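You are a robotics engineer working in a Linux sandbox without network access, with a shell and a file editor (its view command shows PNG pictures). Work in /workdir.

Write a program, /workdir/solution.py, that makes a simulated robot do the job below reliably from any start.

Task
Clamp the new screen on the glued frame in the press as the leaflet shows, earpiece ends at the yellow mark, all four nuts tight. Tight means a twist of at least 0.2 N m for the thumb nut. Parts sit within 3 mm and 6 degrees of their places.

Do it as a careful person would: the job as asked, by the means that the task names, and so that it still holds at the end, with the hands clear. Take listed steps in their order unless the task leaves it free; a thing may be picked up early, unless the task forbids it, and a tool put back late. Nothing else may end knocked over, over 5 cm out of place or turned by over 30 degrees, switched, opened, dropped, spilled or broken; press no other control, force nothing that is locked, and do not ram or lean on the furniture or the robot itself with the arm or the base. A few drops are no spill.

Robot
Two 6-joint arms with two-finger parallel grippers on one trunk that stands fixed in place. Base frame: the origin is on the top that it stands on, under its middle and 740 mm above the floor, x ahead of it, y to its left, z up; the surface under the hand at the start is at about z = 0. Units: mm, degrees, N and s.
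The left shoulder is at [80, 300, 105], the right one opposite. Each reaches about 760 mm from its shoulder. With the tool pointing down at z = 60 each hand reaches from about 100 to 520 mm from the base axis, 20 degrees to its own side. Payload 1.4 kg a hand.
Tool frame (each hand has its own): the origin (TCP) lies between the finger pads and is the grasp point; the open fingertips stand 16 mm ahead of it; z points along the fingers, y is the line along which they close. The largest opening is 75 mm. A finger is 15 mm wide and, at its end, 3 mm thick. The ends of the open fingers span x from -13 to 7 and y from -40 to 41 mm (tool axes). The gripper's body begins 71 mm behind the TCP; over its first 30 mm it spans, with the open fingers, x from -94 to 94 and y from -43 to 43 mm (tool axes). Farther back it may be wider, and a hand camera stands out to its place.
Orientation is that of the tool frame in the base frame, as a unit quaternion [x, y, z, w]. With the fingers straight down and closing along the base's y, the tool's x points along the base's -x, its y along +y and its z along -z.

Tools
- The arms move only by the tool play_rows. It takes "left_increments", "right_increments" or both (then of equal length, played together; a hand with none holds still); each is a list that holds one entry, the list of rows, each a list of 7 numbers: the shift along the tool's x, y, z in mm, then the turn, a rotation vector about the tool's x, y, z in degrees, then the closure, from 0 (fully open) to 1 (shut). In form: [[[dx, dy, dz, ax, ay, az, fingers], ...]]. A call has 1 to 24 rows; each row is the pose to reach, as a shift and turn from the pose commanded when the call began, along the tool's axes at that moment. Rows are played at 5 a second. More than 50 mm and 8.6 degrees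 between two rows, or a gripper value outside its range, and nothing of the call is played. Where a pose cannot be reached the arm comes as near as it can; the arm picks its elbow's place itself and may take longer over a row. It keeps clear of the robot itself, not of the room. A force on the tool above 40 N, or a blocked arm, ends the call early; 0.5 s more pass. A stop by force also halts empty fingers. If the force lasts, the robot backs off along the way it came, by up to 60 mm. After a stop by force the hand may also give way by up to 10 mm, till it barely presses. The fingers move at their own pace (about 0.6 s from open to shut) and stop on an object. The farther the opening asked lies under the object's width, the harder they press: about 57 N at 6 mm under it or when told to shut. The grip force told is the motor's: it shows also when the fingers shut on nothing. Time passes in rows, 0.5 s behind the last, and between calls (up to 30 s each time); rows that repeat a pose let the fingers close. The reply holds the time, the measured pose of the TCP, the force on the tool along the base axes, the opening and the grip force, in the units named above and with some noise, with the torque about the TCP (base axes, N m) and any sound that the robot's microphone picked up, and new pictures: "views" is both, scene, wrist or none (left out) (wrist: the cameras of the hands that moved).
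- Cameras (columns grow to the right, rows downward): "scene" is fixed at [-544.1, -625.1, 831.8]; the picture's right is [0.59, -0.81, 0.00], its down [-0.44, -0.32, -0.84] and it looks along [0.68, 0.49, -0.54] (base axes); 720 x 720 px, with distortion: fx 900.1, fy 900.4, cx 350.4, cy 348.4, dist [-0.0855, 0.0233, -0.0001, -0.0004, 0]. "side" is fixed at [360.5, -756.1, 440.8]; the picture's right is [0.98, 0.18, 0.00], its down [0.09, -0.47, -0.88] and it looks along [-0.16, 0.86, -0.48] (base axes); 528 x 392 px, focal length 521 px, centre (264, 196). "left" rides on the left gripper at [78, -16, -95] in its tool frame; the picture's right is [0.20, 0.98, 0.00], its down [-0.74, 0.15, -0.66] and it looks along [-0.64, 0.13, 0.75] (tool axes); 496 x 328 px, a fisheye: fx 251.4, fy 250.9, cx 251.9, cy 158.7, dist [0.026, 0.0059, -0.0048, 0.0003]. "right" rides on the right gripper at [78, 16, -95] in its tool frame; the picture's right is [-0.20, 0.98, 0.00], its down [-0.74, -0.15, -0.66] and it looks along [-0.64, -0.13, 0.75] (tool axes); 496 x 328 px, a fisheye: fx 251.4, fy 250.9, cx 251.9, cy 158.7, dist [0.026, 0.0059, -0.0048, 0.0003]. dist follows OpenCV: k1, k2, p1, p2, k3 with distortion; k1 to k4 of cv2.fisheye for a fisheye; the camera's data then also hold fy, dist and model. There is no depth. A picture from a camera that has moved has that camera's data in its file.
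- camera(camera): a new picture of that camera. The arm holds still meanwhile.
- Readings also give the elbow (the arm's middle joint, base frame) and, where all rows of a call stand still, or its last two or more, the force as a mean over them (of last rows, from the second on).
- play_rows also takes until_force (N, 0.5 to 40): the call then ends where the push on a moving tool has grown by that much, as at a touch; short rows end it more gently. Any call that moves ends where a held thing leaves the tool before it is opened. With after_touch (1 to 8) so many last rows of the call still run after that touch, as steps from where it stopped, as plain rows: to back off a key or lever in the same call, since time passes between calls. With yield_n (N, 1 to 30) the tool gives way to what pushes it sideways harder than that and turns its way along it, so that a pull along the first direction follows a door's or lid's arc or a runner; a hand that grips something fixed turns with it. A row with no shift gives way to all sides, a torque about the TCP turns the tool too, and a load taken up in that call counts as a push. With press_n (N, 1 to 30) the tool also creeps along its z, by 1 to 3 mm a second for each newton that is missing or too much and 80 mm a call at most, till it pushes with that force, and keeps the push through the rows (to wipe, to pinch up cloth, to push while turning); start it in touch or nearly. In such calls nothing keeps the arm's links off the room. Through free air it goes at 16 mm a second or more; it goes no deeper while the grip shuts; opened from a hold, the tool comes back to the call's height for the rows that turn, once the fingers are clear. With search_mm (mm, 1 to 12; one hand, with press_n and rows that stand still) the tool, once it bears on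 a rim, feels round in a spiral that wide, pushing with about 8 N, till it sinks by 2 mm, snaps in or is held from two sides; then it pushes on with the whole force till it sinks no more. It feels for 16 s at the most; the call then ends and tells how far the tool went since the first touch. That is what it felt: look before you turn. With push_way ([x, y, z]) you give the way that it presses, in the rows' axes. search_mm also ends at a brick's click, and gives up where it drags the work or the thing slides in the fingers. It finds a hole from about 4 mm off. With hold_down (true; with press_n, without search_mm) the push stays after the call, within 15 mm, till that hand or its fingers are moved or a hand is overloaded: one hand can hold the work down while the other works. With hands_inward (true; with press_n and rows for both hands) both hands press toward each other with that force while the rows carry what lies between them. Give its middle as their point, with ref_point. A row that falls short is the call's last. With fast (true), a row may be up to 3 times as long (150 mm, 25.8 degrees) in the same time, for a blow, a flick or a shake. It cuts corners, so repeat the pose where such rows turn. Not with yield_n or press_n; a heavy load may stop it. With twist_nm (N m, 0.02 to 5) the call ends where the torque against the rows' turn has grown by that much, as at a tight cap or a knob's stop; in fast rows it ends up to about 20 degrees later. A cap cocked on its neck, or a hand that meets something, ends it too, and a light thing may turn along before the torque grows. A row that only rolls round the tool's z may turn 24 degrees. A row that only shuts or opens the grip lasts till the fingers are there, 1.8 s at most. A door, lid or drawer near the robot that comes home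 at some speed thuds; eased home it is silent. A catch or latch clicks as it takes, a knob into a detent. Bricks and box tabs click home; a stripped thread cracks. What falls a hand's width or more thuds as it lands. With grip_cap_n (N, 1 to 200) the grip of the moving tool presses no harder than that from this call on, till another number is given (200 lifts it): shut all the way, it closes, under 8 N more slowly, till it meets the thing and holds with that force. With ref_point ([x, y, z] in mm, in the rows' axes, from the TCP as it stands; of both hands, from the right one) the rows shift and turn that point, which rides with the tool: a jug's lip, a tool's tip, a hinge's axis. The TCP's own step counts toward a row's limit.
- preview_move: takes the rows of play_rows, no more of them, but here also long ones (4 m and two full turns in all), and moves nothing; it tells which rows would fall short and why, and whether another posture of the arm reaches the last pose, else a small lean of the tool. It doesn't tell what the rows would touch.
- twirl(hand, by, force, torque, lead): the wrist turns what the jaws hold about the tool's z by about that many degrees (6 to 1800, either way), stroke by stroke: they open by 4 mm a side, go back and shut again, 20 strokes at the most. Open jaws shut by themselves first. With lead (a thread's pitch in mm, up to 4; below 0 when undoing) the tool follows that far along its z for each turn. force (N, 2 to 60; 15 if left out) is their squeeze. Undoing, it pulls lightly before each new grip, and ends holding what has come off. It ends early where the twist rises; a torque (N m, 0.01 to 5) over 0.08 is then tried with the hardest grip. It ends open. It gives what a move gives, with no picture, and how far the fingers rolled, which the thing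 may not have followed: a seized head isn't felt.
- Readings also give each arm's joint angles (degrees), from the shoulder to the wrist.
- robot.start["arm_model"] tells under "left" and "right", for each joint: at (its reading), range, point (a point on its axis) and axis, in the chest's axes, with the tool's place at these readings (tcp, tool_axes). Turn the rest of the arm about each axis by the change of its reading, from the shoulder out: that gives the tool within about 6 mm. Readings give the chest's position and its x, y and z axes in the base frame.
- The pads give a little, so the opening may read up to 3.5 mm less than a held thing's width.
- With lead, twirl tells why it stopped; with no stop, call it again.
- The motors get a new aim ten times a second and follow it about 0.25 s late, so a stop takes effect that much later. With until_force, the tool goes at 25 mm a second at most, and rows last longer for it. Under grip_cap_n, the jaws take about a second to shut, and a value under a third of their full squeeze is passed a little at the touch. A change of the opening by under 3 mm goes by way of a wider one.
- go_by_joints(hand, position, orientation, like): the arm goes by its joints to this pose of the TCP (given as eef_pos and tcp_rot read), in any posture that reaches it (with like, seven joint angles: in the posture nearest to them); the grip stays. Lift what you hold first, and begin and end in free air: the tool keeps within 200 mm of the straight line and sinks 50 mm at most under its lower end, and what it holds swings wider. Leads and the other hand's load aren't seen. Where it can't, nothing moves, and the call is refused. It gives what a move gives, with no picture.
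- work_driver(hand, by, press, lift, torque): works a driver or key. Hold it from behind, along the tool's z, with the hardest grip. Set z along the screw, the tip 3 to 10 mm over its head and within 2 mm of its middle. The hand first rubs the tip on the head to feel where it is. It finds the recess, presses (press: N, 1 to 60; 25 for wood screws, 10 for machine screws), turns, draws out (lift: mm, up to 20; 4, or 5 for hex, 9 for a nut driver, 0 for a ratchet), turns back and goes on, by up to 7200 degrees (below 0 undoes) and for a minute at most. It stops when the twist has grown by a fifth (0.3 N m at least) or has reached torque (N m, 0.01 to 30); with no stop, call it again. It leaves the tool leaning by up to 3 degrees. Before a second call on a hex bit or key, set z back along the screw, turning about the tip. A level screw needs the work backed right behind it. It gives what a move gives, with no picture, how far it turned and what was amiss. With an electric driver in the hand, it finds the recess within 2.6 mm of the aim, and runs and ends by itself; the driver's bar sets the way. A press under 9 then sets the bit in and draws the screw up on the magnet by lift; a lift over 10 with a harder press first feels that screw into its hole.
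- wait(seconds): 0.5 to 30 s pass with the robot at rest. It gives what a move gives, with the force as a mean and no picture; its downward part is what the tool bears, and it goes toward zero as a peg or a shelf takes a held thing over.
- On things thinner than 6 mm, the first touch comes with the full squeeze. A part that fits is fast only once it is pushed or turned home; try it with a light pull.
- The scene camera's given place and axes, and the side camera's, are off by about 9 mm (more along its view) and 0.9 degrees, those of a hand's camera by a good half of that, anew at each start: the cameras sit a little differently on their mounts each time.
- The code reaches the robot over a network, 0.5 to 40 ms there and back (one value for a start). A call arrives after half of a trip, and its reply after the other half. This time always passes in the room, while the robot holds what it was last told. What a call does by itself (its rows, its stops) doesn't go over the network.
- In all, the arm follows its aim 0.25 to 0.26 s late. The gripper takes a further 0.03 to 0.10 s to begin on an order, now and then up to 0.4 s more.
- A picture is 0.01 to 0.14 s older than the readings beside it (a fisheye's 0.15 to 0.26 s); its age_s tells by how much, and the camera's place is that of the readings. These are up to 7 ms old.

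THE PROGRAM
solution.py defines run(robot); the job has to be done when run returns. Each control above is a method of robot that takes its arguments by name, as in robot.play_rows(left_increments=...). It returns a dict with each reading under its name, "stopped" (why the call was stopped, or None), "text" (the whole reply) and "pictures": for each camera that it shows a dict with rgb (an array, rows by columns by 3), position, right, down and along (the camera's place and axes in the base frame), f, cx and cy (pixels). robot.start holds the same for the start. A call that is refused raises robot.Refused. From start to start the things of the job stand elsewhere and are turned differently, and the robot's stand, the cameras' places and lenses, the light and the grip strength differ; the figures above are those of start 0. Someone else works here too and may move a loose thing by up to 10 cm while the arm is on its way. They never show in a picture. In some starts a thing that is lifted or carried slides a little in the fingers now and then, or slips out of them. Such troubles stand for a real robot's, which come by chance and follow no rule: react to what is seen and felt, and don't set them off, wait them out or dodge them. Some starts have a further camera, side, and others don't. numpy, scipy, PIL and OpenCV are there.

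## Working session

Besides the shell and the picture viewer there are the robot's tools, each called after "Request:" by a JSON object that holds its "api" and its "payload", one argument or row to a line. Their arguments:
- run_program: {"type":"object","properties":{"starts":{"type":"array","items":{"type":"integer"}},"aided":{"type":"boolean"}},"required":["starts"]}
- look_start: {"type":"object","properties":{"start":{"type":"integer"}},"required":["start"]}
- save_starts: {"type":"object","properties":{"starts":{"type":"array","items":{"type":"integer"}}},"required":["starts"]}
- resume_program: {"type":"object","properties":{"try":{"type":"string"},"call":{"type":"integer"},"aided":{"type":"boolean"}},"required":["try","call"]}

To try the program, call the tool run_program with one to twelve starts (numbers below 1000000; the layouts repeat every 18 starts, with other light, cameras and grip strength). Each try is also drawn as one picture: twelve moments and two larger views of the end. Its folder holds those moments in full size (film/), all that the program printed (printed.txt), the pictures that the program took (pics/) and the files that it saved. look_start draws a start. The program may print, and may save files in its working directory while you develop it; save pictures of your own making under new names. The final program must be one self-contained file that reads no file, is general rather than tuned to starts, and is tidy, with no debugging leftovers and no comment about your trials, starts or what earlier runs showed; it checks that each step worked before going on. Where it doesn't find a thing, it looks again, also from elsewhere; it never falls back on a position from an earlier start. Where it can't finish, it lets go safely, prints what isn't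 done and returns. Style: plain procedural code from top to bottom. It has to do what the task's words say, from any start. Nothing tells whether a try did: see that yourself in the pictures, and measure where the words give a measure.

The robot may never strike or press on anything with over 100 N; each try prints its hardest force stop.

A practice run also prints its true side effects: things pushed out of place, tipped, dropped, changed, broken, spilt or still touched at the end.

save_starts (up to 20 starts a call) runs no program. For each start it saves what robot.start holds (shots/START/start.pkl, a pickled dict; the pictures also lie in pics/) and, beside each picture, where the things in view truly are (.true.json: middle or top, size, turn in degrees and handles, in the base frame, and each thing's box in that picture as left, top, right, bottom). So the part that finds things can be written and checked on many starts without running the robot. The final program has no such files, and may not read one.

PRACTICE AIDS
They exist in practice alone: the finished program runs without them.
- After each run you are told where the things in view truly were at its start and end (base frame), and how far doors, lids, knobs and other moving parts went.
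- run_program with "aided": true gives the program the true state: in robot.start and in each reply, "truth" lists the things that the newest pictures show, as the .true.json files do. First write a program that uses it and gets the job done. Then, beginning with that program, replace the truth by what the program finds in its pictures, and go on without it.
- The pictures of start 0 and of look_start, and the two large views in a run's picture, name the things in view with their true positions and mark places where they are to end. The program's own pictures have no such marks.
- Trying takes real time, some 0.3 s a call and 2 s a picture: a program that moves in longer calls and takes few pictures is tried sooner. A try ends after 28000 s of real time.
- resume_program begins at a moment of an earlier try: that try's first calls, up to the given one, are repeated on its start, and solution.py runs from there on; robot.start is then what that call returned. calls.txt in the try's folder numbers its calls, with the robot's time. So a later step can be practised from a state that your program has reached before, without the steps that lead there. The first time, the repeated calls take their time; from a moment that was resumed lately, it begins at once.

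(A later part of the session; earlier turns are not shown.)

```bash
cd /workdir && cat src/b_vision.py
```

```text
# ---------------------------------------------------------------- hand cameras

# Edge of a finger as its hand's camera sees it (tool axes, y from the finger's inner face), and the difference
# between the finger nearer to the camera and the farther one.
FINGER_EDGE = np.array([[-51.48, 2.33, -35.28], [-9.16, -0.09, 12.26], [4.97, 0.23, 16.0], [5.13, 2.94, 15.88],
                        [5.37, 7.66, -11.76], [5.26, 24.41, -51.64], [4.15, 25.3, -58.02]])
FINGER_EDGE_SKEW = np.array([[0, -0.17, 0], [1.28, 0, 1.47], [0, 0, 0], [0, 0, 0], [0.21, -0.24, 0],
                             [0.06, -1.22, 2.26], [-0.64, -0.48, 0]])


def pixels(view, points):
    """Where points in the camera's frame lie in its fisheye picture."""
    spread = np.maximum(np.hypot(points[..., 0], points[..., 1]), 1e-9)
    angle = np.arctan2(spread, points[..., 2])
    bent = angle * np.polyval(view.bending, np.minimum(angle ** 2, 2.5))
    return points[..., :2] * (bent / spread)[..., None] * view.focal + view.centre


def rays(view, spots):
    """Directions, in the frame of the press, in which these pixels look."""
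    flat = (np.asarray(spots, float) - view.centre) / view.focal
    bent = np.linalg.norm(flat, axis=-1, keepdims=True)
    angle = bent
    for _ in range(6):
        angle = bent / np.polyval(view.bending, angle ** 2)
    return np.concatenate([unit(flat) * np.sin(angle), np.cos(angle)], -1) @ view.camera[:3, :3].T


def on_level(view, spots, height):
    """Points at this height that show at these pixels."""
    eye, way = view.camera[:3, 3], rays(view, spots)
    return eye + way * (height - eye[2]) / np.minimum(way[..., 2:], -1e-3)


def in_mask(mask, spots):
    column, row = np.round(spots).astype(int).T
    return mask[np.clip(row, 0, mask.shape[0] - 1), np.clip(column, 0, mask.shape[1] - 1)]


def sample_line(corners, step, closed=True):
    """Evenly spaced points along a polygon, and its direction at each."""
    corners = np.vstack([corners, corners[:1]]) if closed else np.asarray(corners)
    sides = np.diff(corners, axis=0)
    ends = np.concatenate([[0], np.cumsum(np.linalg.norm(sides, axis=1))])
    count = max(8, int(ends[-1] / step))
    at = (np.arange(count) + 0.5) * ends[-1] / count
    side = np.searchsorted(ends, at) - 1
    return corners[side] + unit(sides[side]) * (at - ends[side])[:, None], unit(sides[side])


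def finger_edge(arm, side, opening):
    return (FINGER_EDGE + side * arm.side * FINGER_EDGE_SKEW + [0, opening / 2, 0]) * [1, side, 1]


def blank_out(view, mask, polygon, grow):
    """Clear a polygon, given in the camera's frame, from a mask."""
    canvas = mask.view(np.uint8)
    corners = [np.round(pixels(view, sample_line(polygon, 3)[0])).astype(np.int32)]
    cv2.fillPoly(canvas, corners, 0)
    cv2.polylines(canvas, corners, True, 0, 2 * grow + 1)


def make_view(arm, picture):
    """A picture with the camera's pose and masks of where it shows anything (whole) and the room (free)."""
    view = Record(arm=arm, rgb=picture['rgb'].astype(np.float32) * arm.balance, joints=arm.joints, opening=arm.opening,
                  focal=np.array([picture['f'], picture['fy']]), centre=np.array([picture['cx'], picture['cy']]),
                  bending=np.append(np.flip(picture['dist']), 1), camera=true_pose(arm, arm.joints) @ arm.mount,
                  heights=None)
    row, column = np.indices(view.rgb.shape[:2])
    view.whole = np.hypot(column - view.centre[0], row - view.centre[1]) < 1.07 * view.focal[0]
    view.whole[:3] = view.whole[-3:] = view.whole[:, :3] = view.whole[:, -3:] = False
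    view.free = view.whole.copy()
    gripper = [np.array([[5, -65, -62], [5, 65, -62], [5, 65, -110], [5, -65, -110]])]
    for side in (-1, 1):
        edge = finger_edge(arm, side, arm.opening)
        gripper.append(np.vstack([edge, edge[-1] - 16 * UP, edge[0] - 45 * UP]))
    for polygon in gripper:
        blank_out(view, view.free, apply(inverse(arm.mount), polygon), 3)
    return view


# ---------------------------------------------------------------- maps of heights, in cells of 1 mm

MAP_CORNER, MAP_SIZE = np.array([-540, -800]), (960, 1500)


def raise_map(heights, points, top=None):
    """Enter a convex body in a map."""
    hull = cv2.convexHull(np.round((points[:, :2] - MAP_CORNER)[:, ::-1] * 16).astype(np.int32))
    column, row, width, height = cv2.boundingRect(np.clip(hull // 16, 0, np.flip(MAP_SIZE) - 2))
    window = heights[row:row + height + 1, column:column + width + 1]
    layer = np.zeros_like(window)
    cv2.fillConvexPoly(layer, hull - [16 * column, 16 * row], float(points[:, 2].max() if top is None else top), shift=4)
    np.maximum(window, layer, out=window)


def height_at(heights, points):
    cell = np.clip(np.round(points[..., :2] - MAP_CORNER).astype(int), 0, np.array(MAP_SIZE) - 1)
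    return heights[cell[..., 0], cell[..., 1]]


def widened(heights, margin):
    reach = np.arange(-int(margin), int(margin) + 1)
    return cv2.dilate(heights, (np.hypot(reach, reach[:, None]) <= margin).astype(np.uint8))


def hidden(view, points):
    """Which of these points lie, for a view, behind what its map of heights holds."""
    if view.heights is None:
        return np.zeros(len(points), bool)
    along = points[:, None] + unit(view.camera[:3, 3] - points)[:, None] * np.geomspace(4, 130, 70)[:, None]
    return np.any(along[..., 2] < height_at(view.heights, along) - 0.5, 1)


# ---------------------------------------------------------------- fitting shapes to edges

def ring(radius, height, centre=(0, 0), count=36):
    angle = np.arange(count) * 2 * np.pi / count
    return np.stack([centre[0] + radius * np.cos(angle), centre[1] + radius * np.sin(angle), height + 0 * angle], 1)


def lathe(*profile, centre=(0, 0)):
    """Points of a convex body of revolution, from pairs of radius and height."""
    return np.vstack([ring(radius, height, centre) for radius, height in profile])


def oblong(half_x, half_y, height, centre=(0, 0), rounding=0.0):
    """Corners of a level rectangle, counterclockwise."""
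    angle = (np.arange(4)[:, None] + np.linspace(0, 1, 7 if rounding else 1)).ravel() * np.pi / 2
    corner = np.repeat([[1, 1], [-1, 1], [-1, -1], [1, -1]], len(angle) // 4, 0) * [half_x - rounding, half_y - rounding]
    flat = centre + corner + rounding * np.stack([np.cos(angle), np.sin(angle)], 1)
    return np.column_stack([flat, np.full(len(flat), height)])


def slab(half_x, half_y, bottom, top, centre=(0, 0), rounding=0.0):
    return np.vstack([oblong(half_x, half_y, height, centre, rounding) for height in (bottom, top)])


def outline(points, eye):
    """Those points of a convex body that form its outline, counterclockwise as seen from the eye."""
    sight = points - eye
    ahead = -UP if np.all(unit(sight)[:, 2] < -0.05) else unit(unit(sight).mean(0))
    across = unit(np.cross(ahead, np.eye(3)[np.argmin(np.abs(ahead))]))
    flat = sight @ np.stack([across, np.cross(across, ahead)], 1) / np.maximum(sight @ ahead, 1e-3)[:, None]
    return points[cv2.convexHull((1000 * flat).astype(np.float32), returnPoints=False)[:, 0]]


def find_edges(view, spots, normals, reach, cue):
    """Along each normal, the offset and strength of the best edge where the cue is high within and low without."""
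    offsets = np.arange(-reach - 3, reach + 3.1, 0.5)
    tangents = normals[:, ::-1] * [1, -1]
    profile = sum(cv2.remap(view.rgb, ((spots + aside * tangents)[:, None] + offsets[:, None] * normals[:, None])
                            .astype(np.float32), None, cv2.INTER_LINEAR, borderMode=cv2.BORDER_REPLICATE)
                  for aside in (-0.8, 0, 0.8)) / 3
    likeness = cue(profile)
    change = np.linalg.norm(profile[:, 7:-3] - profile[:, 3:-7], axis=2)
    drop = np.clip(likeness[:, :-10] - likeness[:, 10:], 0, 1)[:, 1:-1]
    before, middle, after = change[:, :-2], change[:, 1:-1], change[:, 2:]
    strength = np.where((middle >= before) & (middle >= after), middle * drop, 0)
    offsets = offsets[6:-6]
    best = np.arange(len(spots)), np.argmax(np.sqrt(strength) * (1 - 0.4 * np.abs(offsets) / reach), 1)
    fraction = (before[best] - after[best]) / np.minimum(before[best] - 2 * middle[best] + after[best], -1e-6)
    return offsets[best[1]] + 0.25 * np.clip(fraction, -1, 1), strength[best]


def fit_pose(guess, spread, views, to_camera, edges, reaches, slack=0.05, whole=False):
    """Move a pose until a model's edges lie on those in the pictures.

    spread says how far off the guess may be along and about its own axes, slack by how many pixels each picture.
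    to_camera(view, poses) gives the transforms from the model to the camera; edges(view, transform) lists the model's
    edges as (points, directions, cue, which are not hidden). With whole, edges count also where the fingers show.
    The result holds the pose and how many of the points in sight match.
    """
    pose = guess
    nudge = np.array([1e-3] * 3 + [1e-5] * 3)
    nudges = twist(np.vstack([0 * nudge, np.diag(nudge)]))
    # Unknowns: the step of the pose, how far outward all edges seem to lie, and the shift of each picture.
    firmness = np.diag(np.concatenate([spread, [0.25], [slack] * 2 * len(views)]) ** -2.0)
    step = np.zeros(len(firmness))
    for reach in reaches:
        slopes, gaps, sighted = [np.zeros((0, len(step)))], [np.zeros(0)], 0
        for view, column in zip(views, range(7, len(step), 2)):
            transforms, moved = to_camera(view, pose @ nudges), step[column:column + 2]
            mask = view.whole if whole else view.free
            for points, directions, cue, clear in edges(view, transforms[0]):
                spots = pixels(view, apply(transforms, points))
                normals = unit(pixels(view, apply(transforms[0], points + 0.2 * directions)) - spots[0])[:, ::-1] * [-1, 1]
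                shown = in_mask(mask, spots[0]) & clear
                if not shown.any():
                    continue
                spots, normals = spots[:, shown] + moved, normals[shown]
                gap, strength = find_edges(view, spots[0], normals, reach, cue)
                found = (strength > 4) & in_mask(mask, spots[0] + gap[:, None] * normals)
                slope = np.zeros((len(gap), len(step)))
                slope[:, :6] = ((spots[1:] - spots[0]) * normals).sum(2).T / nudge
                slope[:, 6], slope[:, column:column + 2] = 1, normals
                slopes.append(slope[found])
                gaps.append((gap + normals @ moved)[found])
                sighted += len(gap)
        slope, gap = np.vstack(slopes), np.concatenate(gaps)
        drift, step[:6] = np.append(step_between(guess, pose), 0 * step[6:]), 0
        for _ in range(6):
            weight = 2 / (1 + ((slope @ step - gap) / max(reach / 5, 0.5)) ** 2) / max(1, reach / 3) ** 2
            step = np.linalg.solve(slope.T * weight @ slope + firmness, slope.T * weight @ gap - firmness @ drift)
        pose = pose @ twist(step[:6])
    misses = slope @ step - gap
    matched = int(np.sum(np.abs(misses) < 0.9))
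    return Record(pose=pose, sighted=sighted, matched=matched, share=matched / max(sighted, 12), bias=step[6],
                  score=np.exp(-2 * misses ** 2).sum() / max(sighted, 12), certainty=(slope.T * weight @ slope)[:6, :6])


# ---------------------------------------------------------------- colours

def ramp(value, low, high):
    return np.clip((value - low) / (high - low), 0, 1)


def bright(rgb):
    return rgb.mean(-1) / 30


def dark(rgb):
    return -bright(rgb)


def shares(rgb):
    """The three colours as shares of the strongest one, and that one's strength."""
    strength = rgb.max(-1)
    return (*np.moveaxis(rgb, -1, 0) / (strength + 4), strength)


def yellow(rgb):
    red, green, blue, _ = shares(rgb)
    return ramp(np.minimum(red, 1.2 * green) - blue, 0.33, 0.58) * ramp(green, 0.55, 0.7)


def crimson(rgb):
    red, green, blue, strength = shares(rgb)
    return ramp(red - green, 0.15, 0.5) * ramp(blue / (green + 0.05), 0.4, 0.6) * ramp(strength, 15, 35)


def ruddy(rgb):
    """Crimson also where the shade makes it black."""
    return crimson(rgb) - rgb[..., 1] / 50


def orange(rgb):
    red, green, blue, strength = shares(rgb)
    return ramp(red - green, 0.2, 0.38) * ramp(-blue / (green + 0.05), -0.7, -0.45) * ramp(strength, 15, 35)


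def brassy(rgb):
    red, green, blue, strength = shares(rgb)
    matt = ramp(1 - blue / (green + 0.02), 0.33, 0.55) * ramp(green, 0.55, 0.68) * ramp(red, 0.6, 0.75)
    gleaming = ramp(green - blue, 0.1, 0.25) * ramp(green, 0.88, 0.94) * ramp(red, 0.8, 0.9) * ramp(strength, 130, 170)
    return np.maximum(matt * ramp(strength, 15, 30), gleaming)


def azure(rgb):
    red, _, blue, strength = shares(rgb)
    return ramp(blue - red, 0.2, 0.48) * ramp(rgb[..., 2] / (rgb[..., 1] + 4), 1.1, 1.35) * ramp(strength, 15, 35)


def grassy(rgb):
    red, green, blue, strength = shares(rgb)
    return ramp(green - np.maximum(red, blue), 0.16, 0.3) * ramp(strength, 15, 35)


def white(rgb):
    return ramp(rgb.min(-1), 75, 140) * ramp(rgb[..., 2] / (rgb.max(-1) + 1), 0.68, 0.86)


def pale(rgb):
    """White also in the shade."""
    return ramp(rgb.min(-1), 45, 100) * ramp(rgb.min(-1) / (rgb.max(-1) + 1), 0.62, 0.8)


def paler(rgb):
    return rgb.min(-1) / 25


# ---------------------------------------------------------------- the station

MAT_TOP, RAIL_TOP, PRESS_TOP, STUD_TOP = 8.0, 15.0, 24.0, 77.0
MAT, PRESS, MARK = slab(135, 380, 0, MAT_TOP), oblong(68, 100, PRESS_TOP), oblong(30, 7, PRESS_TOP, (0, 89))
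RACK = oblong(13, 117, 20, (15, -245))
HOLES = [(35.5, 52), (35.5, -52), (0, 68.5), (0, -68.5), (-35.5, 52), (-35.5, -52)]
STUDS = [(52, 38), (-52, -38), (52, -38), (-52, 38)]


def station_edges(view, transform):
    eye = inverse(transform)[:3, 3]
    holes = [sample_line(ring(3, PRESS_TOP, hole), 3) for hole in HOLES]
    edges = [(*sample_line(PRESS, 6), bright), (*sample_line(MARK, 3), yellow), (*sample_line(RACK, 12), white),
             (*sample_line(outline(MAT, eye), 12), dark), (*map(np.vstack, zip(*holes)), dark)]
    return [(points, directions, cue, ~hidden(view, points)) for points, directions, cue in edges]


def fit_station(view, tool, spread, reaches):
    """The pose of the TCP at which the press, its mark and its mat lie as the picture shows them."""
    return fit_pose(tool, np.repeat([spread, spread / 300], 3), [view], lambda v, poses: inverse(poses @ v.arm.mount),
                    station_edges, reaches)


def blobs(likeness, least):
    """Pixel coordinates of each connected patch that has at least so many pixels."""
    count, labels, stats, _ = cv2.connectedComponentsWithStats((likeness > 0.5).astype(np.uint8))
    return [np.argwhere(labels == k)[:, ::-1] for k in range(1, count) if stats[k, cv2.CC_STAT_AREA] >= least]


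def spot_press(view):
    """Try each patch that could be the yellow mark; gives pairs of a fit and the robot's base as seen from the press."""
    found = []
    for patch in blobs(yellow(view.rgb) * view.free, 40):
        middle, sides, angle = cv2.minAreaRect(on_level(view, patch, PRESS_TOP)[:, :2].astype(np.float32))
        if 42 < max(sides) < 85 and 7 < min(sides) < 26:
            for heading in angle + 90 * (sides[1] > sides[0]) + np.array([0, 180]):
                base = inverse(shift(*middle, 0) @ turn('z', np.radians(heading)) @ shift(0, -89, 0))
                found.append((fit_station(view, base @ view.camera @ inverse(view.arm.mount), 30, (14, 12, 9, 6, 4, 3, 2)),
                              base @ view.arm.base))
    return found


def calibrate_mount(arm, views):
    """Find where the camera sits on its gripper from the fingers' edges against the wall."""
    def edges(view, transform):
        lines = [sample_line(finger_edge(arm, side, view.opening)[::side], 3, closed=False) for side in (-1, 1)]
        return [(points[2:-2], -directions[2:-2], dark, True) for points, directions in lines]

    return fit_pose(arm.mount, [5, 5, 5, 0.006, 0.006, 0.006], views, lambda view, poses: inverse(poses), edges,
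                    (20, 14, 10, 6, 4, 3, 2, 2), whole=True)


def new_arm(name, side):
    skew = turn('z', np.radians(-11.69 * side))
    mount = shift(-2, 0, 0) @ skew @ shift(79.5, 0, -95.3) @ turn('y', np.radians(-41)) @ turn('z', np.pi / 2)
    return Record(name=name, side=side, mount=mount, held=None, balance=np.ones(3, np.float32), base=np.eye(4),
                  error=0 * ERROR_SPREAD, sights=[], shunned=[], sighted=np.zeros(6), missed=np.zeros(6),
                  joints=None, command=None, droop=np.zeros(6), opening=75.0, closure=0.0, force=np.zeros(3), torque=np.zeros(3))


def add_sight(arm, joints, fit):
    """Learn from a fitted pose of the TCP, in each direction as much as its picture tells."""
    doubt = inverse(fit.certainty / 10 + 1e-6 * np.eye(6)) + np.diag(np.repeat([0.7, 0.003], 3) ** 2)
    arm.sights.append((joints, fit.pose, np.linalg.cholesky(inverse(doubt))))
    learn_arm_error(arm)
    arm.sighted, arm.missed = joints, step_between(modelled_pose(arm, joints, arm.error), fit.pose)


def take_bearings(view, spread=3.0, reaches=(6, 4, 3, 2), least=25):
    """Correct the camera's pose in a view, and the arm's error model, by what the view shows of the station."""
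    arm = view.arm
    fit = fit_station(view, modelled_pose(arm, view.joints, arm.error), spread, reaches)
    good = fit.matched >= least and fit.share > 0.55
    if good:
        add_sight(arm, view.joints, fit)
    view.camera = true_pose(arm, view.joints) @ arm.mount
    view.fit = fit  #D
    return good


def calibrate_arm(arm, views):
    """Find the press in a round of views, then the arm's errors and the camera's colour cast. False if it is not seen."""
    found = [(fit, base, view) for view in views for fit, base in spot_press(view) if fit.matched > 120]
    if not found:
        return False
    fit, arm.base, first = max(found, key=lambda entry: entry[0].matched)
    add_sight(arm, first.joints, fit)
    for least in (110, 60, 25):
        before = len(arm.sights)
        for view in sorted(views, key=lambda view: np.linalg.norm(view.joints - first.joints)):
            take_bearings(view, least / 8, (14, 10, 8, 6, 4, 3, 2) if least > 25 else (8, 6, 4, 3, 2), least)
        if len(arm.sights) > before:
            del arm.sights[:before]
    mat = np.stack(np.meshgrid(np.arange(-120, 121, 15), np.arange(-360, 361, 15), MAT_TOP), -1).reshape(-1, 3)
    colours = []
    for view in views:
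        spots = pixels(view, apply(inverse(view.camera), mat))
        column, row = np.round(spots[in_mask(view.free, spots)]).astype(int).T
        colours.append(view.rgb[row, column])
    colours = np.vstack(colours)
    colours = colours[colours.max(1) < np.percentile(colours.max(1), 60)]
    arm.balance = (np.array([58, 60, 66]) / np.median(colours, 0)).astype(np.float32)
    for view in views:
        view.rgb *= arm.balance
    return True
```

```bash
cd /workdir && cat m_nut.py; cat m_exp.py; cat off.py; cat build.py; cat sub.py; ls; ls runs
```

```text
def span(arm, centre, grasp):
    yaws = np.radians(np.arange(-180, 181, 4.0)) + np.arctan2(*(centre[:2] - foot_of(arm)[:2, 3])[::-1])
    ok = joint_room(joints_for(arm, shift(centre) @ turn('z', yaws) @ grasp)) > 4
    runs = np.split(yaws, np.flatnonzero(np.diff(ok)) + 1); oks = np.split(ok, np.flatnonzero(np.diff(ok)) + 1)
    return max((r for r, o in zip(runs, oks) if o[0]), key=len)

def swing(robot, arm, centre, grasp, a, b, **k):
    yaws = np.linspace(a, b, int(abs(b - a) / 0.135) + 2)
    line = joints_for(arm, shift(centre) @ turn('z', yaws) @ grasp)
    lead = FRICTION_LAG * np.tanh(np.diff(line, axis=0) / 0.002)
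    return play(robot, arm, line[1:] + lead + arm.droop, **k)

def state(arm, tag, grasp, stud):
    T = tool_pose(arm) @ inverse(grasp)
    note(tag, 'p', T[:3, 3] - [*stud, 0], 'tilt', np.degrees(T[:2, 2]), 'yaw', np.degrees(heading_of(T)), 'F', arm.force, 'M', arm.torque, 'lag', np.degrees(arm.command - arm.joints), arm.opening)

def run(robot):
    import traceback
    start = robot.start; robot = Counted(robot)
    try:
        restore(STATE); take_readings(start); arm = ARMS[0]; stud = (-52, -38)
        note([(p.kind.name, p.pose[:3, 3]) for p in TABLE.placed if p.kind is SPACER])
        grasp = inverse(arm.held.pose); note(grasp)
        T = tool_pose(arm) @ arm.held.pose; yaw = heading_of(T)
        c = lambda h: np.array([*stud, h], float)
        at = lambda h: shift(c(h)) @ turn('z', yaw) @ grasp
        settle(robot, arm, at(91)); state(arm, 'hover', grasp, stud)
        line, lead = line_to(arm, at(80), 2); play(robot, arm, line + lead); state(arm, 'down', grasp, stud)
        line, lead = line_to(arm, at(88), 2); play(robot, arm, line + lead); state(arm, 'pull', grasp, stud)
        line, lead = line_to(arm, at(80), 2); play(robot, arm, line + lead); state(arm, 'down', grasp, stud)
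        yaws = span(arm, c(83), grasp); h = 83.0
        for stroke in range(14):
            r = swing(robot, arm, c(h - (stroke == 0)), grasp, yaw, yaws[0], may_stop=True, twist_nm=0.1); state(arm, f's{stroke}', grasp, stud)
            look(robot, arm)
            if r['stopped']: note(r['text']); break
            h = max(80, h - (yaw - yaws[0]) / 6.28); yaw = yaws[0]
            if stroke == 0:
                line, lead = line_to(arm, at(h + 5), 2); play(robot, arm, line + lead); state(arm, 'pull', grasp, stud)
                slide(robot, arm, at(h), 2)
            set_jaws(robot, arm, 40)
            if stroke == 0: grasp = pinch(0, 15, 4, -3); yaws = span(arm, c(h), grasp); note(np.degrees(yaws[[0, -1]]))
            swing(robot, arm, c(h), grasp, yaw, yaws[-1]); yaw = yaws[-1]
            slide(robot, arm, at(h)); set_jaws(robot, arm, 0); state(arm, 'shut', grasp, stud)
        yaw = heading_of(tool_pose(arm) @ inverse(grasp)); h = 80
        for again in range(2):
            set_jaws(robot, arm, 40); swing(robot, arm, c(h), grasp, yaw, yaws[-1] - 0.5); yaw = yaws[-1] - 0.5
            slide(robot, arm, at(h)); set_jaws(robot, arm, 0); state(arm, 'shut', grasp, stud); look(robot, arm)
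            for step in range(24 if again == 0 else 10):
                d = np.radians(2 if step < 10 else 5); swing(robot, arm, c(h), grasp, yaw, yaw - d); yaw -= d; state(arm, f'step {np.degrees(yaw):.0f}', grasp, stud)
            look(robot, arm)
        checkpoint(robot)
        set_jaws(robot, arm, 40); withdraw(robot, arm); look(robot, arm)
    except Exception:
        note(traceback.format_exc()); print(traceback.format_exc()[-300:])


def run(robot):
    take_readings(robot.start); arm = ARMS[1]
    restart_rows(robot, arm, mirrored(arm, READY))
    for z in (20, 65):
        for tilt in (-30, -15, 0, 14, 28, 42):
            for yaw in (-110, -80, -50, -25, 0, 25, 50, 80, 110):
                poses = [shift(60 + r, -300, z) @ pointing(yaw, tilt) for r in np.arange(300, 70, -10)]
                poses = [T for T in poses if joint_room(backward(arm, T)) > 1]
                if len(poses) < 3: continue
                st = step_between(forward(arm, arm.command), np.array(poses))
                try:
                    r = robot.preview_move(right_increments=[np.column_stack([st[:, :3], np.degrees(st[:, 3:]), np.full(len(st), 0.4)]).tolist()])
                    log('preview', poses=poses, z=z, tilt=tilt, yaw=yaw, text=r['text'])
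                except robot.Refused as e: note('refused', e)
    # the pole in the middle
    for yaw in (-60, 0, 60, 120, 180):
        for tilt in (0, 14, 35):
            for way in (0, -45, -90):
                poses = [shift(r * np.cos(np.radians(way)), r * np.sin(np.radians(way)) , 20) @ pointing(yaw, tilt) for r in np.arange(230 if way > -60 else 140, 10, -10)]
                poses = [T for T in poses if joint_room(backward(arm, T)) > 1]
                if len(poses) < 3: continue
                st = step_between(forward(arm, arm.command), np.array([shift(250, -150, 120) @ pointing(yaw / 2, 10)] + poses))
                try:
                    r = robot.preview_move(right_increments=[np.column_stack([st[:, :3], np.degrees(st[:, 3:]), np.full(len(st), 0.4)]).tolist()])
                    log('pole', poses=poses, way=way, tilt=tilt, yaw=yaw, text=r['text'])
                except robot.Refused as e: note('refused', e)
from lib import *
import lib
from mont import mont
S12=(0,2,3,4,5,7,9,10,12,14,15,17)
def load(s,run='007'):
    L=pickle.load(open(f'runs/{run}_start{s}/log.pkl','rb')); P=[e for e in L if e['tag']=='pic']; arms=[new_arm('left',1),new_arm('right',-1)]; lib.ARMS[:]=arms; out=[]
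    for k,arm in enumerate(arms):
        V=[]
        for e in P[12*k+2:12*k+12]:
            arm.mount=e['mount']; arm.joints=e['q']; arm.opening=e['w']; V.append(make_view(arm,e['pic']))
        assert calibrate_arm(arm,V); out+=V
    tr=L[0]['truth']; pad=[t for t in tr if t['name']=='bed pad'][0]['centre']; O=np.array([pad[0]-90,pad[1]-205,0])
    return arms,out,[dict(t,c=np.array(t['centre'])-O) for t in tr],O,L
def bgr(v,sc=1):
    im=np.clip(v.rgb,0,255).astype(np.uint8)[...,::-1].copy()
    return cv2.resize(im,None,fx=sc,fy=sc,interpolation=cv2.INTER_CUBIC) if sc!=1 else im
import sys,glob,re
main=sys.argv[1] if len(sys.argv)>1 else None
lib=''.join(open(f).read() for f in sorted(glob.glob('src/[a-y]_*.py')))
open('lib.py','w').write(lib)
if main=='final':
    s=lib+open('src/z_main.py').read()
    s=''.join(l for l in s.splitlines(True) if not l.rstrip().endswith('#D'))
    open('solution.py','w').write(s)
elif main:
    import base64
    st=''.join(f"\nSTATE=pickle.loads(__import__('base64').b64decode({base64.b64encode(open(f,'rb').read())!r}))\n" for f in sys.argv[2:3])
    open('solution.py','w').write(lib+st+open(main).read())
def sub(f,a,b):
    f='/workdir/src/'+f if '/' not in f and f[1]=='_' and f[0]!='m' else f
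    s=open(f).read(); assert s.count(a)==1,(f,a,s.count(a)); open(f,'w').write(s.replace(a,b))
def redef(f,name,text):
    """replace top-level def `name` by text"""
    import re
    f='/workdir/src/'+f; s=open(f).read()
    m=re.search(r'^def %s\(.*?(?=^\S|\Z)'%name,s,re.S|re.M); assert m,name
    old=m.group(0); tail=old[len(old.rstrip('\n')):]
    open(f,'w').write(s[:m.start()]+(text.strip('\n')+tail if text else '')+s[m.end():])
build.py
dv.py
ex.py
kin.py
lib.py
m_dev.py
m_exp.py
m_nut.py
m_survey.py
mont.py
off.py
old
pics
pl.py
runs
shots
solution.py
src
start0
sub.py
summ.py
t20.py
t21.py
t22.py
t23.py
t24.py
t25.py
t26.py
t27.py
t28.py
t29.py
t30.py
t31.py
t32.py
t33.py
t34.py
t40.py
t41.py
t42.py
t43.py
t44.py
t45.py
t46.py
t47.py
t48.py
t49.py
t50.py
t51.py
v
vis.py
002_start3
003_start0
004_start0
004_start16
004_start3
004_start7
005_start12
005_start8
006_start1
006_start2
007_start0
007_start10
007_start12
007_start14
007_start15
007_start17
007_start2
007_start3
007_start4
007_start5
007_start7
007_start9
008_start0
008_start12
008_start3
009_start0
009_start15
009_start3
009_start7
010_start3
010_start7
011_start3
011_start8
012_start15
013_start15
014_start3
```

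```bash
cd /workdir; cat runs/013_start15/notes.txt | head -90; ls runs/009_start15 runs/009_start15/film | head -80
```

```text
[('spacer', array([-52. , -38. ,  65.5])), ('spacer', array([-52. ,  38. ,  65.5])), ('spacer', array([52. , 38. , 65.5]))]
[[-0.99  0.    0.14 -4.48]
 [ 0.    1.   -0.   -0.07]
 [-0.14 -0.   -0.99 13.28]
 [ 0.    0.    0.    1.  ]]
  settle [ 0.47 -0.29  0.73] [-0.02 -0.24 -0.32  0.12 -0.05  0.01]
  settle [-0.89 -0.06 -0.36] [-0.08 -0.34 -0.16  0.02 -0.06 -0.  ]
  settle [-0.79  0.33 -0.82] [-0.09 -0.35 -0.05  0.   -0.02 -0.02]
hover p [ 0.83 -0.34 91.84] tilt [-0.17  0.05] yaw 0.02 F [-0.2 -0.2  0. ] M [-0.01 -0.02 -0.02] lag [-0.1  -0.36  0.06 -0.02  0.02 -0.04] 24.9
down p [-0.07 -0.72 83.43] tilt [-0.06  0.06] yaw 0.14 F [ 1.6 -1.   5.5] M [0.07 0.06 0.01] lag [-0.06 -0.17  1.32 -1.15  0.07  0.1 ] 24.9
pull p [ 0.06  0.37 85.55] tilt [ 0.05 -0.04] yaw 0.26 F [-0.5  0.8 -1.7] M [0.   0.   0.02] lag [-0.04 -0.47 -1.21  0.92  0.01  0.35] 24.9
down p [-0.2  -0.23 83.43] tilt [0.05 0.06] yaw 0.14 F [ 0.  -1.3  6. ] M [ 0.03 -0.03  0.02] lag [-0.18 -0.21  1.3  -1.21 -0.09  0.23] 24.9
s0 p [-0.76  0.27 83.88] tilt [-0.17  0.34] yaw -162.59 F [ 1.  -1.   0.4] M [0.17 0.17 0.06] lag [ 0.15 -0.46  0.37  0.56 -0.56  0.9 ] 24.9
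pull p [-0.86  1.04 84.06] tilt [ 0.25 -0.04] yaw -162.85 F [-0.3  1.5 -5.1] M [-0.18 -0.17  0.03] lag [-0.17  0.15 -1.54  1.07 -0.31  0.51] 24.9
[-159.05   64.95]
shut p [-0.08 -0.11 83.08] tilt [-0.14  0.16] yaw 65.05 F [ 0.8 -0.3  1. ] M [-0.02 -0.07 -0.03] lag [-0.07 -0.15 -0.17  0.1  -0.04  0.1 ] 24.4
s1 p [-0.24  1.42 82.04] tilt [-0.18 -0.19] yaw -159.22 F [0.4 0.6 0.1] M [0.16 0.14 0.11] lag [-0.12  0.58 -1.11  0.58 -0.16  0.26] 24.4
shut p [-0.44 -0.22 82.77] tilt [0.24 0.24] yaw 64.93 F [ 0.   1.4 -0.3] M [-0.06 -0.06  0.01] lag [-0.2  -0.28  0.06 -0.13 -0.34 -0.18] 24.6
s2 p [ 0.04  1.47 82.02] tilt [-0.09  0.01] yaw -158.72 F [-0.1 -0.2  0.2] M [0.3  0.2  0.06] lag [-0.28  0.66 -1.06  0.62 -0.39  0.59] 24.6
shut p [-0.32  0.31 81.7 ] tilt [0.18 0.09] yaw 65.09 F [0.4 0.2 0.6] M [-0.03  0.03  0.03] lag [-0.2  -0.3  -0.02 -0.14 -0.22 -0.  ] 24.2
s3 p [-0.25  1.2  80.82] tilt [-0.1   0.05] yaw -159.06 F [-0.9  0.7  0. ] M [0.26 0.12 0.01] lag [-0.22  0.66 -1.19  0.71 -0.39  0.3 ] 24.2
shut p [-0.31  0.41 81.09] tilt [0.11 0.2 ] yaw 65.17 F [-0.7  0.3  0. ] M [-0.02  0.    0.01] lag [-0.22 -0.17 -0.18  0.   -0.24  0.06] 25.1
s4 p [-0.83  0.94 80.24] tilt [ 0.05 -0.21] yaw -158.64 F [-0.8  0.9  0. ] M [0.14 0.08 0.03] lag [-0.07  0.47 -0.95  0.51 -0.37  0.88] 25.1
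shut p [-0.48  0.83 80.3 ] tilt [0.05 0.12] yaw 64.91 F [-1.2  0.  -0.7] M [-0.11 -0.1   0.04] lag [-0.19 -0.08 -0.33  0.1  -0.12 -0.17] 24.1
s5 p [-0.71  1.05 79.33] tilt [-0.06 -0.19] yaw -158.98 F [-1.9  1.3  0.2] M [-0.24 -0.12  0.06] lag [-0.07  0.53 -1.09  0.6  -0.28  0.56] 24.1
shut p [-0.08  0.31 80.28] tilt [-0.05  0.23] yaw 65.15 F [ 1.  -0.6 -0.5] M [ 0.05  0.04 -0.01] lag [-0.19 -0.1  -0.3   0.17 -0.15  0.08] 24.7
s6 p [-1.21  0.53 79.51] tilt [ 0.04 -0.11] yaw -158.49 F [-0.9 -1.6  0.2] M [0.4  0.26 0.  ] lag [-0.01  0.55 -1.07  0.67 -0.46  1.1 ] 24.6
shut p [-0.18  0.63 80.  ] tilt [0.03 0.13] yaw 65.07 F [-1.2  1.1  0.8] M [-0.24 -0.21  0.03] lag [-0.2  -0.15 -0.3   0.12 -0.12 -0.02] 24.5
s7 p [-0.32  1.35 79.24] tilt [-0.06 -0.19] yaw -158.98 F [-0.7  2.3 -0.2] M [-0.21 -0.07  0.08] lag [-0.15  0.5  -1.07  0.58 -0.27  0.47] 24.5
shut p [-0.08  0.62 80.3 ] tilt [0.03 0.13] yaw 65.07 F [0.1 1.  0.2] M [-0.01  0.   -0.02] lag [-0.21 -0.16 -0.22  0.05 -0.12 -0.03] 24.5
s8 p [-1.57  0.53 79.62] tilt [ 0.25 -0.  ] yaw -159.08 F [-2.6  1.9  0.6] M [-0.24 -0.23  0.06] lag [-0.09  0.49 -0.97  0.4  -0.62  0.38] 24.5
shut p [-0.49  0.73 79.59] tilt [0.12 0.19] yaw 65.08 F [ 0.4 -0.8  0.6] M [ 0.05  0.06 -0.01] lag [-0.23 -0.12 -0.43  0.21 -0.23 -0.05] 24.3
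s9 p [-0.63  1.31 78.82] tilt [0.03 0.02] yaw -158.59 F [-1.7 -1.  -0.3] M [0.39 0.11 0.07] lag [-0.22  0.65 -1.34  0.87 -0.51  0.77] 24.3
shut p [ 0.03  1.33 79.92] tilt [-0.04  0.06] yaw 64.91 F [ 1.7 -1.3  0.1] M [0.02 0.15 0.  ] lag [-0.26 -0.06 -0.43  0.21 -0.   -0.23] 25.0
s10 p [-1.29  1.11 79.13] tilt [0.37 0.11] yaw -158.82 F [-0.5  0.8 -0.6] M [0.04 0.07 0.05] lag [-0.28  0.53 -1.15  0.54 -0.78  0.44] 25.0
shut p [-0.3   0.92 80.09] tilt [0.12 0.19] yaw 65.08 F [ 1.  -0.1 -0.3] M [-0.05  0.    0.03] lag [-0.28 -0.1  -0.34  0.11 -0.23 -0.1 ] 24.6
s11 p [-1.26  0.83 79.23] tilt [ 0.26 -0.04] yaw -158.74 F [-0.9 -1.  -0.2] M [0.36 0.15 0.03] lag [-0.15  0.47 -1.04  0.52 -0.62  0.67] 24.1
shut p [-0.01  1.23 79.22] tilt [0.19 0.1 ] yaw 65.09 F [ 0.9 -0.5 -0.2] M [ 0.03  0.07 -0.02] lag [-0.35 -0.22 -0.4   0.18 -0.2  -0.15] 24.7
  stop: stopped in row 24 (left hand): the torque grew by the amount asked; the commanded pose is now the measured one []
s12 p [-0.69 -1.46 78.82] tilt [0.12 0.58] yaw -112.1 F [ 1.4 -0.9  0.2] M [ 0.07  0.17 -0.07] lag [-0.04 -0.34 -0.04 -0.   -0.01  0.03] 24.8
t: 1632.4
left_eef_pos: [284.9, 58.6, 92.0]
left_tcp_rot: [0.812, 0.562, -0.13, 0.094]
left_ft_force: [0.6, 0.2, -0.4]
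left_ft_torque: [0.09, 0.24, -0.01]
left_gripper_width: 24.8
left_grasp_force: 51.2
left_joint angles: [45.4, 9.3, 0.0, 101.0, 61.4, 73.4, -64.0]
left_elbow: [105.4, 254.5, 364.3]
right_eef_pos: [233.2, -474.5, 163.5]
right_tcp_rot: [0.383, 0.923, -0.016, 0.039]
right_ft_force: [-0.3, -0.2, 0.2]
right_ft_torque: [0.01, 0.0, 0.01]
right_gripper_width: 75.0
right_grasp_force: 0.0
right_joint angles: [-45.2, 0.0, 0.0, 95.1, 80.0, 90.0, -0.1]
right_elbow: [76.9, -314.4, 371.8]
left joints allow a turn about the tool's z of: [50.0, -190.0]
chest position: [-0.1, -0.1, 104.9]
chest axes: [[1.0, 0.0, 0.0], [0.0, 1.0, 0.0], [0.0, 0.0, 1.0]]
stopped in row 24 (left hand): the torque grew by the amount asked; the commanded pose is now the measured one
shut p [ 0.12 -0.37 80.58] tilt [-0.03  0.02] yaw 36.34 F [ 1.2 -0.6  0.2] M [ 0.08  0.08 -0.03] lag [-0.06 -0.38  0.12 -0.12 -0.01  0.05] 24.3
step 34 p [-0.39 -0.57 80.47] tilt [-0.16  0.43] yaw 34.47 F [ 1.9 -1.2 -0.1] M [0.27 0.27 0.09] lag [-0.07 -0.61  0.23 -0.1   0.03  0.61] 24.3
step 32 p [-0.14 -0.41 80.57] tilt [-0.14  0.33] yaw 32.91 F [ 0.5 -1.5 -0.4] M [-0.03 -0.06  0.08] lag [-0.09 -0.74  0.4  -0.35  0.15  1.04] 24.3
step 30 p [-0.28 -0.55 80.57] tilt [-0.12  0.2 ] yaw 31.14 F [ 0.9 -0.9  1. ] M [ 0.02 -0.03  0.12] lag [-0.01 -0.87  0.56 -0.56  0.29  1.34] 24.3
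step 28 p [-0.31 -0.62 80.52] tilt [-0.13  0.26] yaw 29.09 F [ 0.3 -1.9  0.3] M [-0.09 -0.07  0.09] lag [-0.01 -0.82  0.5  -0.48  0.28  1.29] 24.3
step 26 p [-0.35 -0.61 80.57] tilt [-0.15  0.32] yaw 27.07 F [-0.6 -1.7  0.6] M [-0.02 -0.02  0.1 ] lag [-0.02 -0.76  0.43 -0.41  0.29  1.26] 24.3
step 24 p [-0.39 -0.67 80.54] tilt [-0.15  0.29] yaw 25.17 F [ 1.3 -1.5  0.6] M [0.11 0.08 0.17] lag [ 0.01 -0.79  0.46 -0.47  0.35  1.39] 24.3
step 22 p [-0.34 -0.64 80.41] tilt [-0.14  0.23] yaw 23.16 F [ 0.5 -0.6  0.6] M [-0.01 -0.01  0.06] lag [ 0.02 -0.83  0.49 -0.48  0.4   1.38] 24.3
step 20 p [ 0.19 -0.33 80.68] tilt [-0.14  0.2 ] yaw 21.26 F [ 0.2  0.2 -0.3] M [-0.19 -0.14  0.16] lag [-0.07 -0.88  0.6  -0.58  0.44  1.39] 24.3
step 18 p [-0.08 -0.6  80.64] tilt [-0.06  0.2 ] yaw 19.5 F [ 0.  -0.7  0.4] M [-0.25 -0.17  0.18] lag [-0.03 -0.96  0.69 -0.71  0.43  1.68] 24.3
step 16 p [ 0.17 -0.33 80.66] tilt [-0.25  0.46] yaw 17.49 F [ 0.9 -3.2  1.4] M [0.26 0.16 0.19] lag [-0.11 -0.63  0.3  -0.29  0.39  1.58] 24.3
step 11 p [-0.05 -0.61 80.47] tilt [-0.25  0.27] yaw 12.84 F [-0.7 -1.4 -0.3] M [ 0.01 -0.06  0.29] lag [ 0.07 -0.89  0.51 -0.52  0.62  2.06] 24.3
step 6 p [-0.23 -0.51 80.47] tilt [-0.07  0.24] yaw 8.33 F [ 0.4 -1.5 -0.6] M [-0.04  0.    0.31] lag [ 0.03 -1.01  0.66 -0.77  0.62  2.51] 24.1
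step 1 p [ 0.27 -0.36 80.27] tilt [-0.39  0.51] yaw 3.67 F [-0.3 -0.9 -2.8] M [-0.08 -0.04  0.34] lag [-0.03 -0.68  0.21 -0.27  0.75  2.79] 24.0
step -4 p [ 0.22 -0.58 80.42] tilt [-0.36  0.55] yaw -1.17 F [ 0.8 -1.2 -0.2] M [-0.06 -0.04  0.41] lag [-0.04 -0.69  0.27 -0.29  0.76  2.95] 24.0
step -9 p [ 0.05 -0.85 80.41] tilt [-0.12  0.41] yaw -5.64 F [ 0.8 -2.1  0.1] M [-0.05  0.01  0.55] lag [-0.04 -0.97  0.62 -0.67  0.83  3.49] 24.0
step -14 p [ 0.23 -0.71 80.4 ] tilt [-0.23  0.72] yaw -10.4 F [-0.1 -1.5 -0.2] M [ 0.04 -0.01  0.56] lag [-0.16 -0.68  0.27 -0.28  0.76  3.64] 24.1
step -19 p [-0.18 -1.19 80.54] tilt [-0.28  0.62] yaw -14.78 F [ 0.7 -2.8  0.4] M [0.05 0.01 0.67] lag [ 0.02 -0.72  0.37 -0.4   1.07  4.38] 24.1
step -24 p [ 0.05 -1.33 80.56] tilt [-0.2   0.73] yaw -19.31 F [-0.5 -1.5  0. ] M [0.03 0.   0.73] lag [-0.05 -0.73  0.4  -0.36  1.07  4.78] 24.4
step -29 p [ 0.07 -1.75 80.59] tilt [-0.16  0.74] yaw -23.75 F [ 0.  -1.7 -0.2] M [0.04 0.   0.74] lag [-0.   -0.77  0.48 -0.35  1.22  5.35] 24.5
step -34 p [ 0.11 -1.02 80.52] tilt [0.1  0.76] yaw -28.84 F [-0.8 -1.9 -0.6] M [ 0.04 -0.03  0.77] lag [-0.19 -0.72  0.44 -0.38  0.99  5.1 ] 24.4
step -39 p [-1.03 -0.76 80.65] tilt [0.27 0.57] yaw -34.53 F [-0.4 -1.6 -0.7] M [0.03 0.06 0.7 ] lag [-0.06 -0.59  0.37 -0.53  0.88  4.53] 25.2
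step -44 p [-0.18 -1.33 80.57] tilt [0.06 0.52] yaw -40.23 F [-0.4 -1.1  0. ] M [0.04 0.01 0.53] lag [ 0.   -0.51  0.26 -0.22  0.91  3.86] 24.6
step -49 p [-0.11 -0.68 80.51] tilt [0.13 0.39] yaw -46.03 F [-0.5 -1.2  0.1] M [ 0.05 -0.04  0.42] lag [-0.07 -0.34  0.05 -0.01  0.72  3.01] 24.2
step -54 p [-0.06  0.61 80.56] tilt [0.15 0.2 ] yaw -51.54 F [ 0.8 -0.5  0.1] M [ 0.02 -0.01  0.35] lag [-0.17 -0.06 -0.28  0.3   0.68  2.38] 24.2
shut p [ 0.41  0.09 80.45] tilt [-0.09  0.24] yaw 36.31 F [-0.6  0.5 -0.9] M [0.09 0.02 0.03] lag [-0.21 -0.15 -0.19  0.21 -0.12 -0.12] 24.2
step 34 p [ 0.13 -0.2  80.64] tilt [-0.08  0.21] yaw 36.1 F [ 1.  -1.3  0.5] M [0.19 0.07 0.32] lag [-0.13 -0.97  0.7  -0.85  0.18  2.22] 24.2
step 32 p [ 0.36  0.04 80.7 ] tilt [-0.22  0.42] yaw 35.34 F [ 1.1 -2.7 -0.1] M [0.14 0.11 0.58] lag [-0.21 -0.83  0.54 -0.89  0.24  3.41] 24.3
step 30 p [ 0.34 -0.03 80.65] tilt [-0.42  0.64] yaw 33.95 F [-0.1 -2.3  1. ] M [0.08 0.03 0.63] lag [-0.19 -0.6   0.25 -0.69  0.33  4.06] 24.3
runs/009_start15:
calls.txt
film
film.png
log.pkl
notes.txt
pics
printed.txt
solution.py
state_115.pkl
state_144.pkl
state_167.pkl
state_194.pkl
state_217.pkl
state_237.pkl
state_257.pkl
state_284.pkl
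state_361.pkl
state_386.pkl
state_408.pkl
state_431.pkl
state_451.pkl
state_473.pkl
state_54.pkl
state_555.pkl
state_605.pkl
state_620.pkl
state_73.pkl
state_94.pkl

runs/009_start15/film:
00_0s.png
01_38s.png
02_93s.png
03_152s.png
04_211s.png
05_297s.png
06_456s.png
07_627s.png
08_786s.png
09_920s.png
10_1136s.png
11_1334s.png
```

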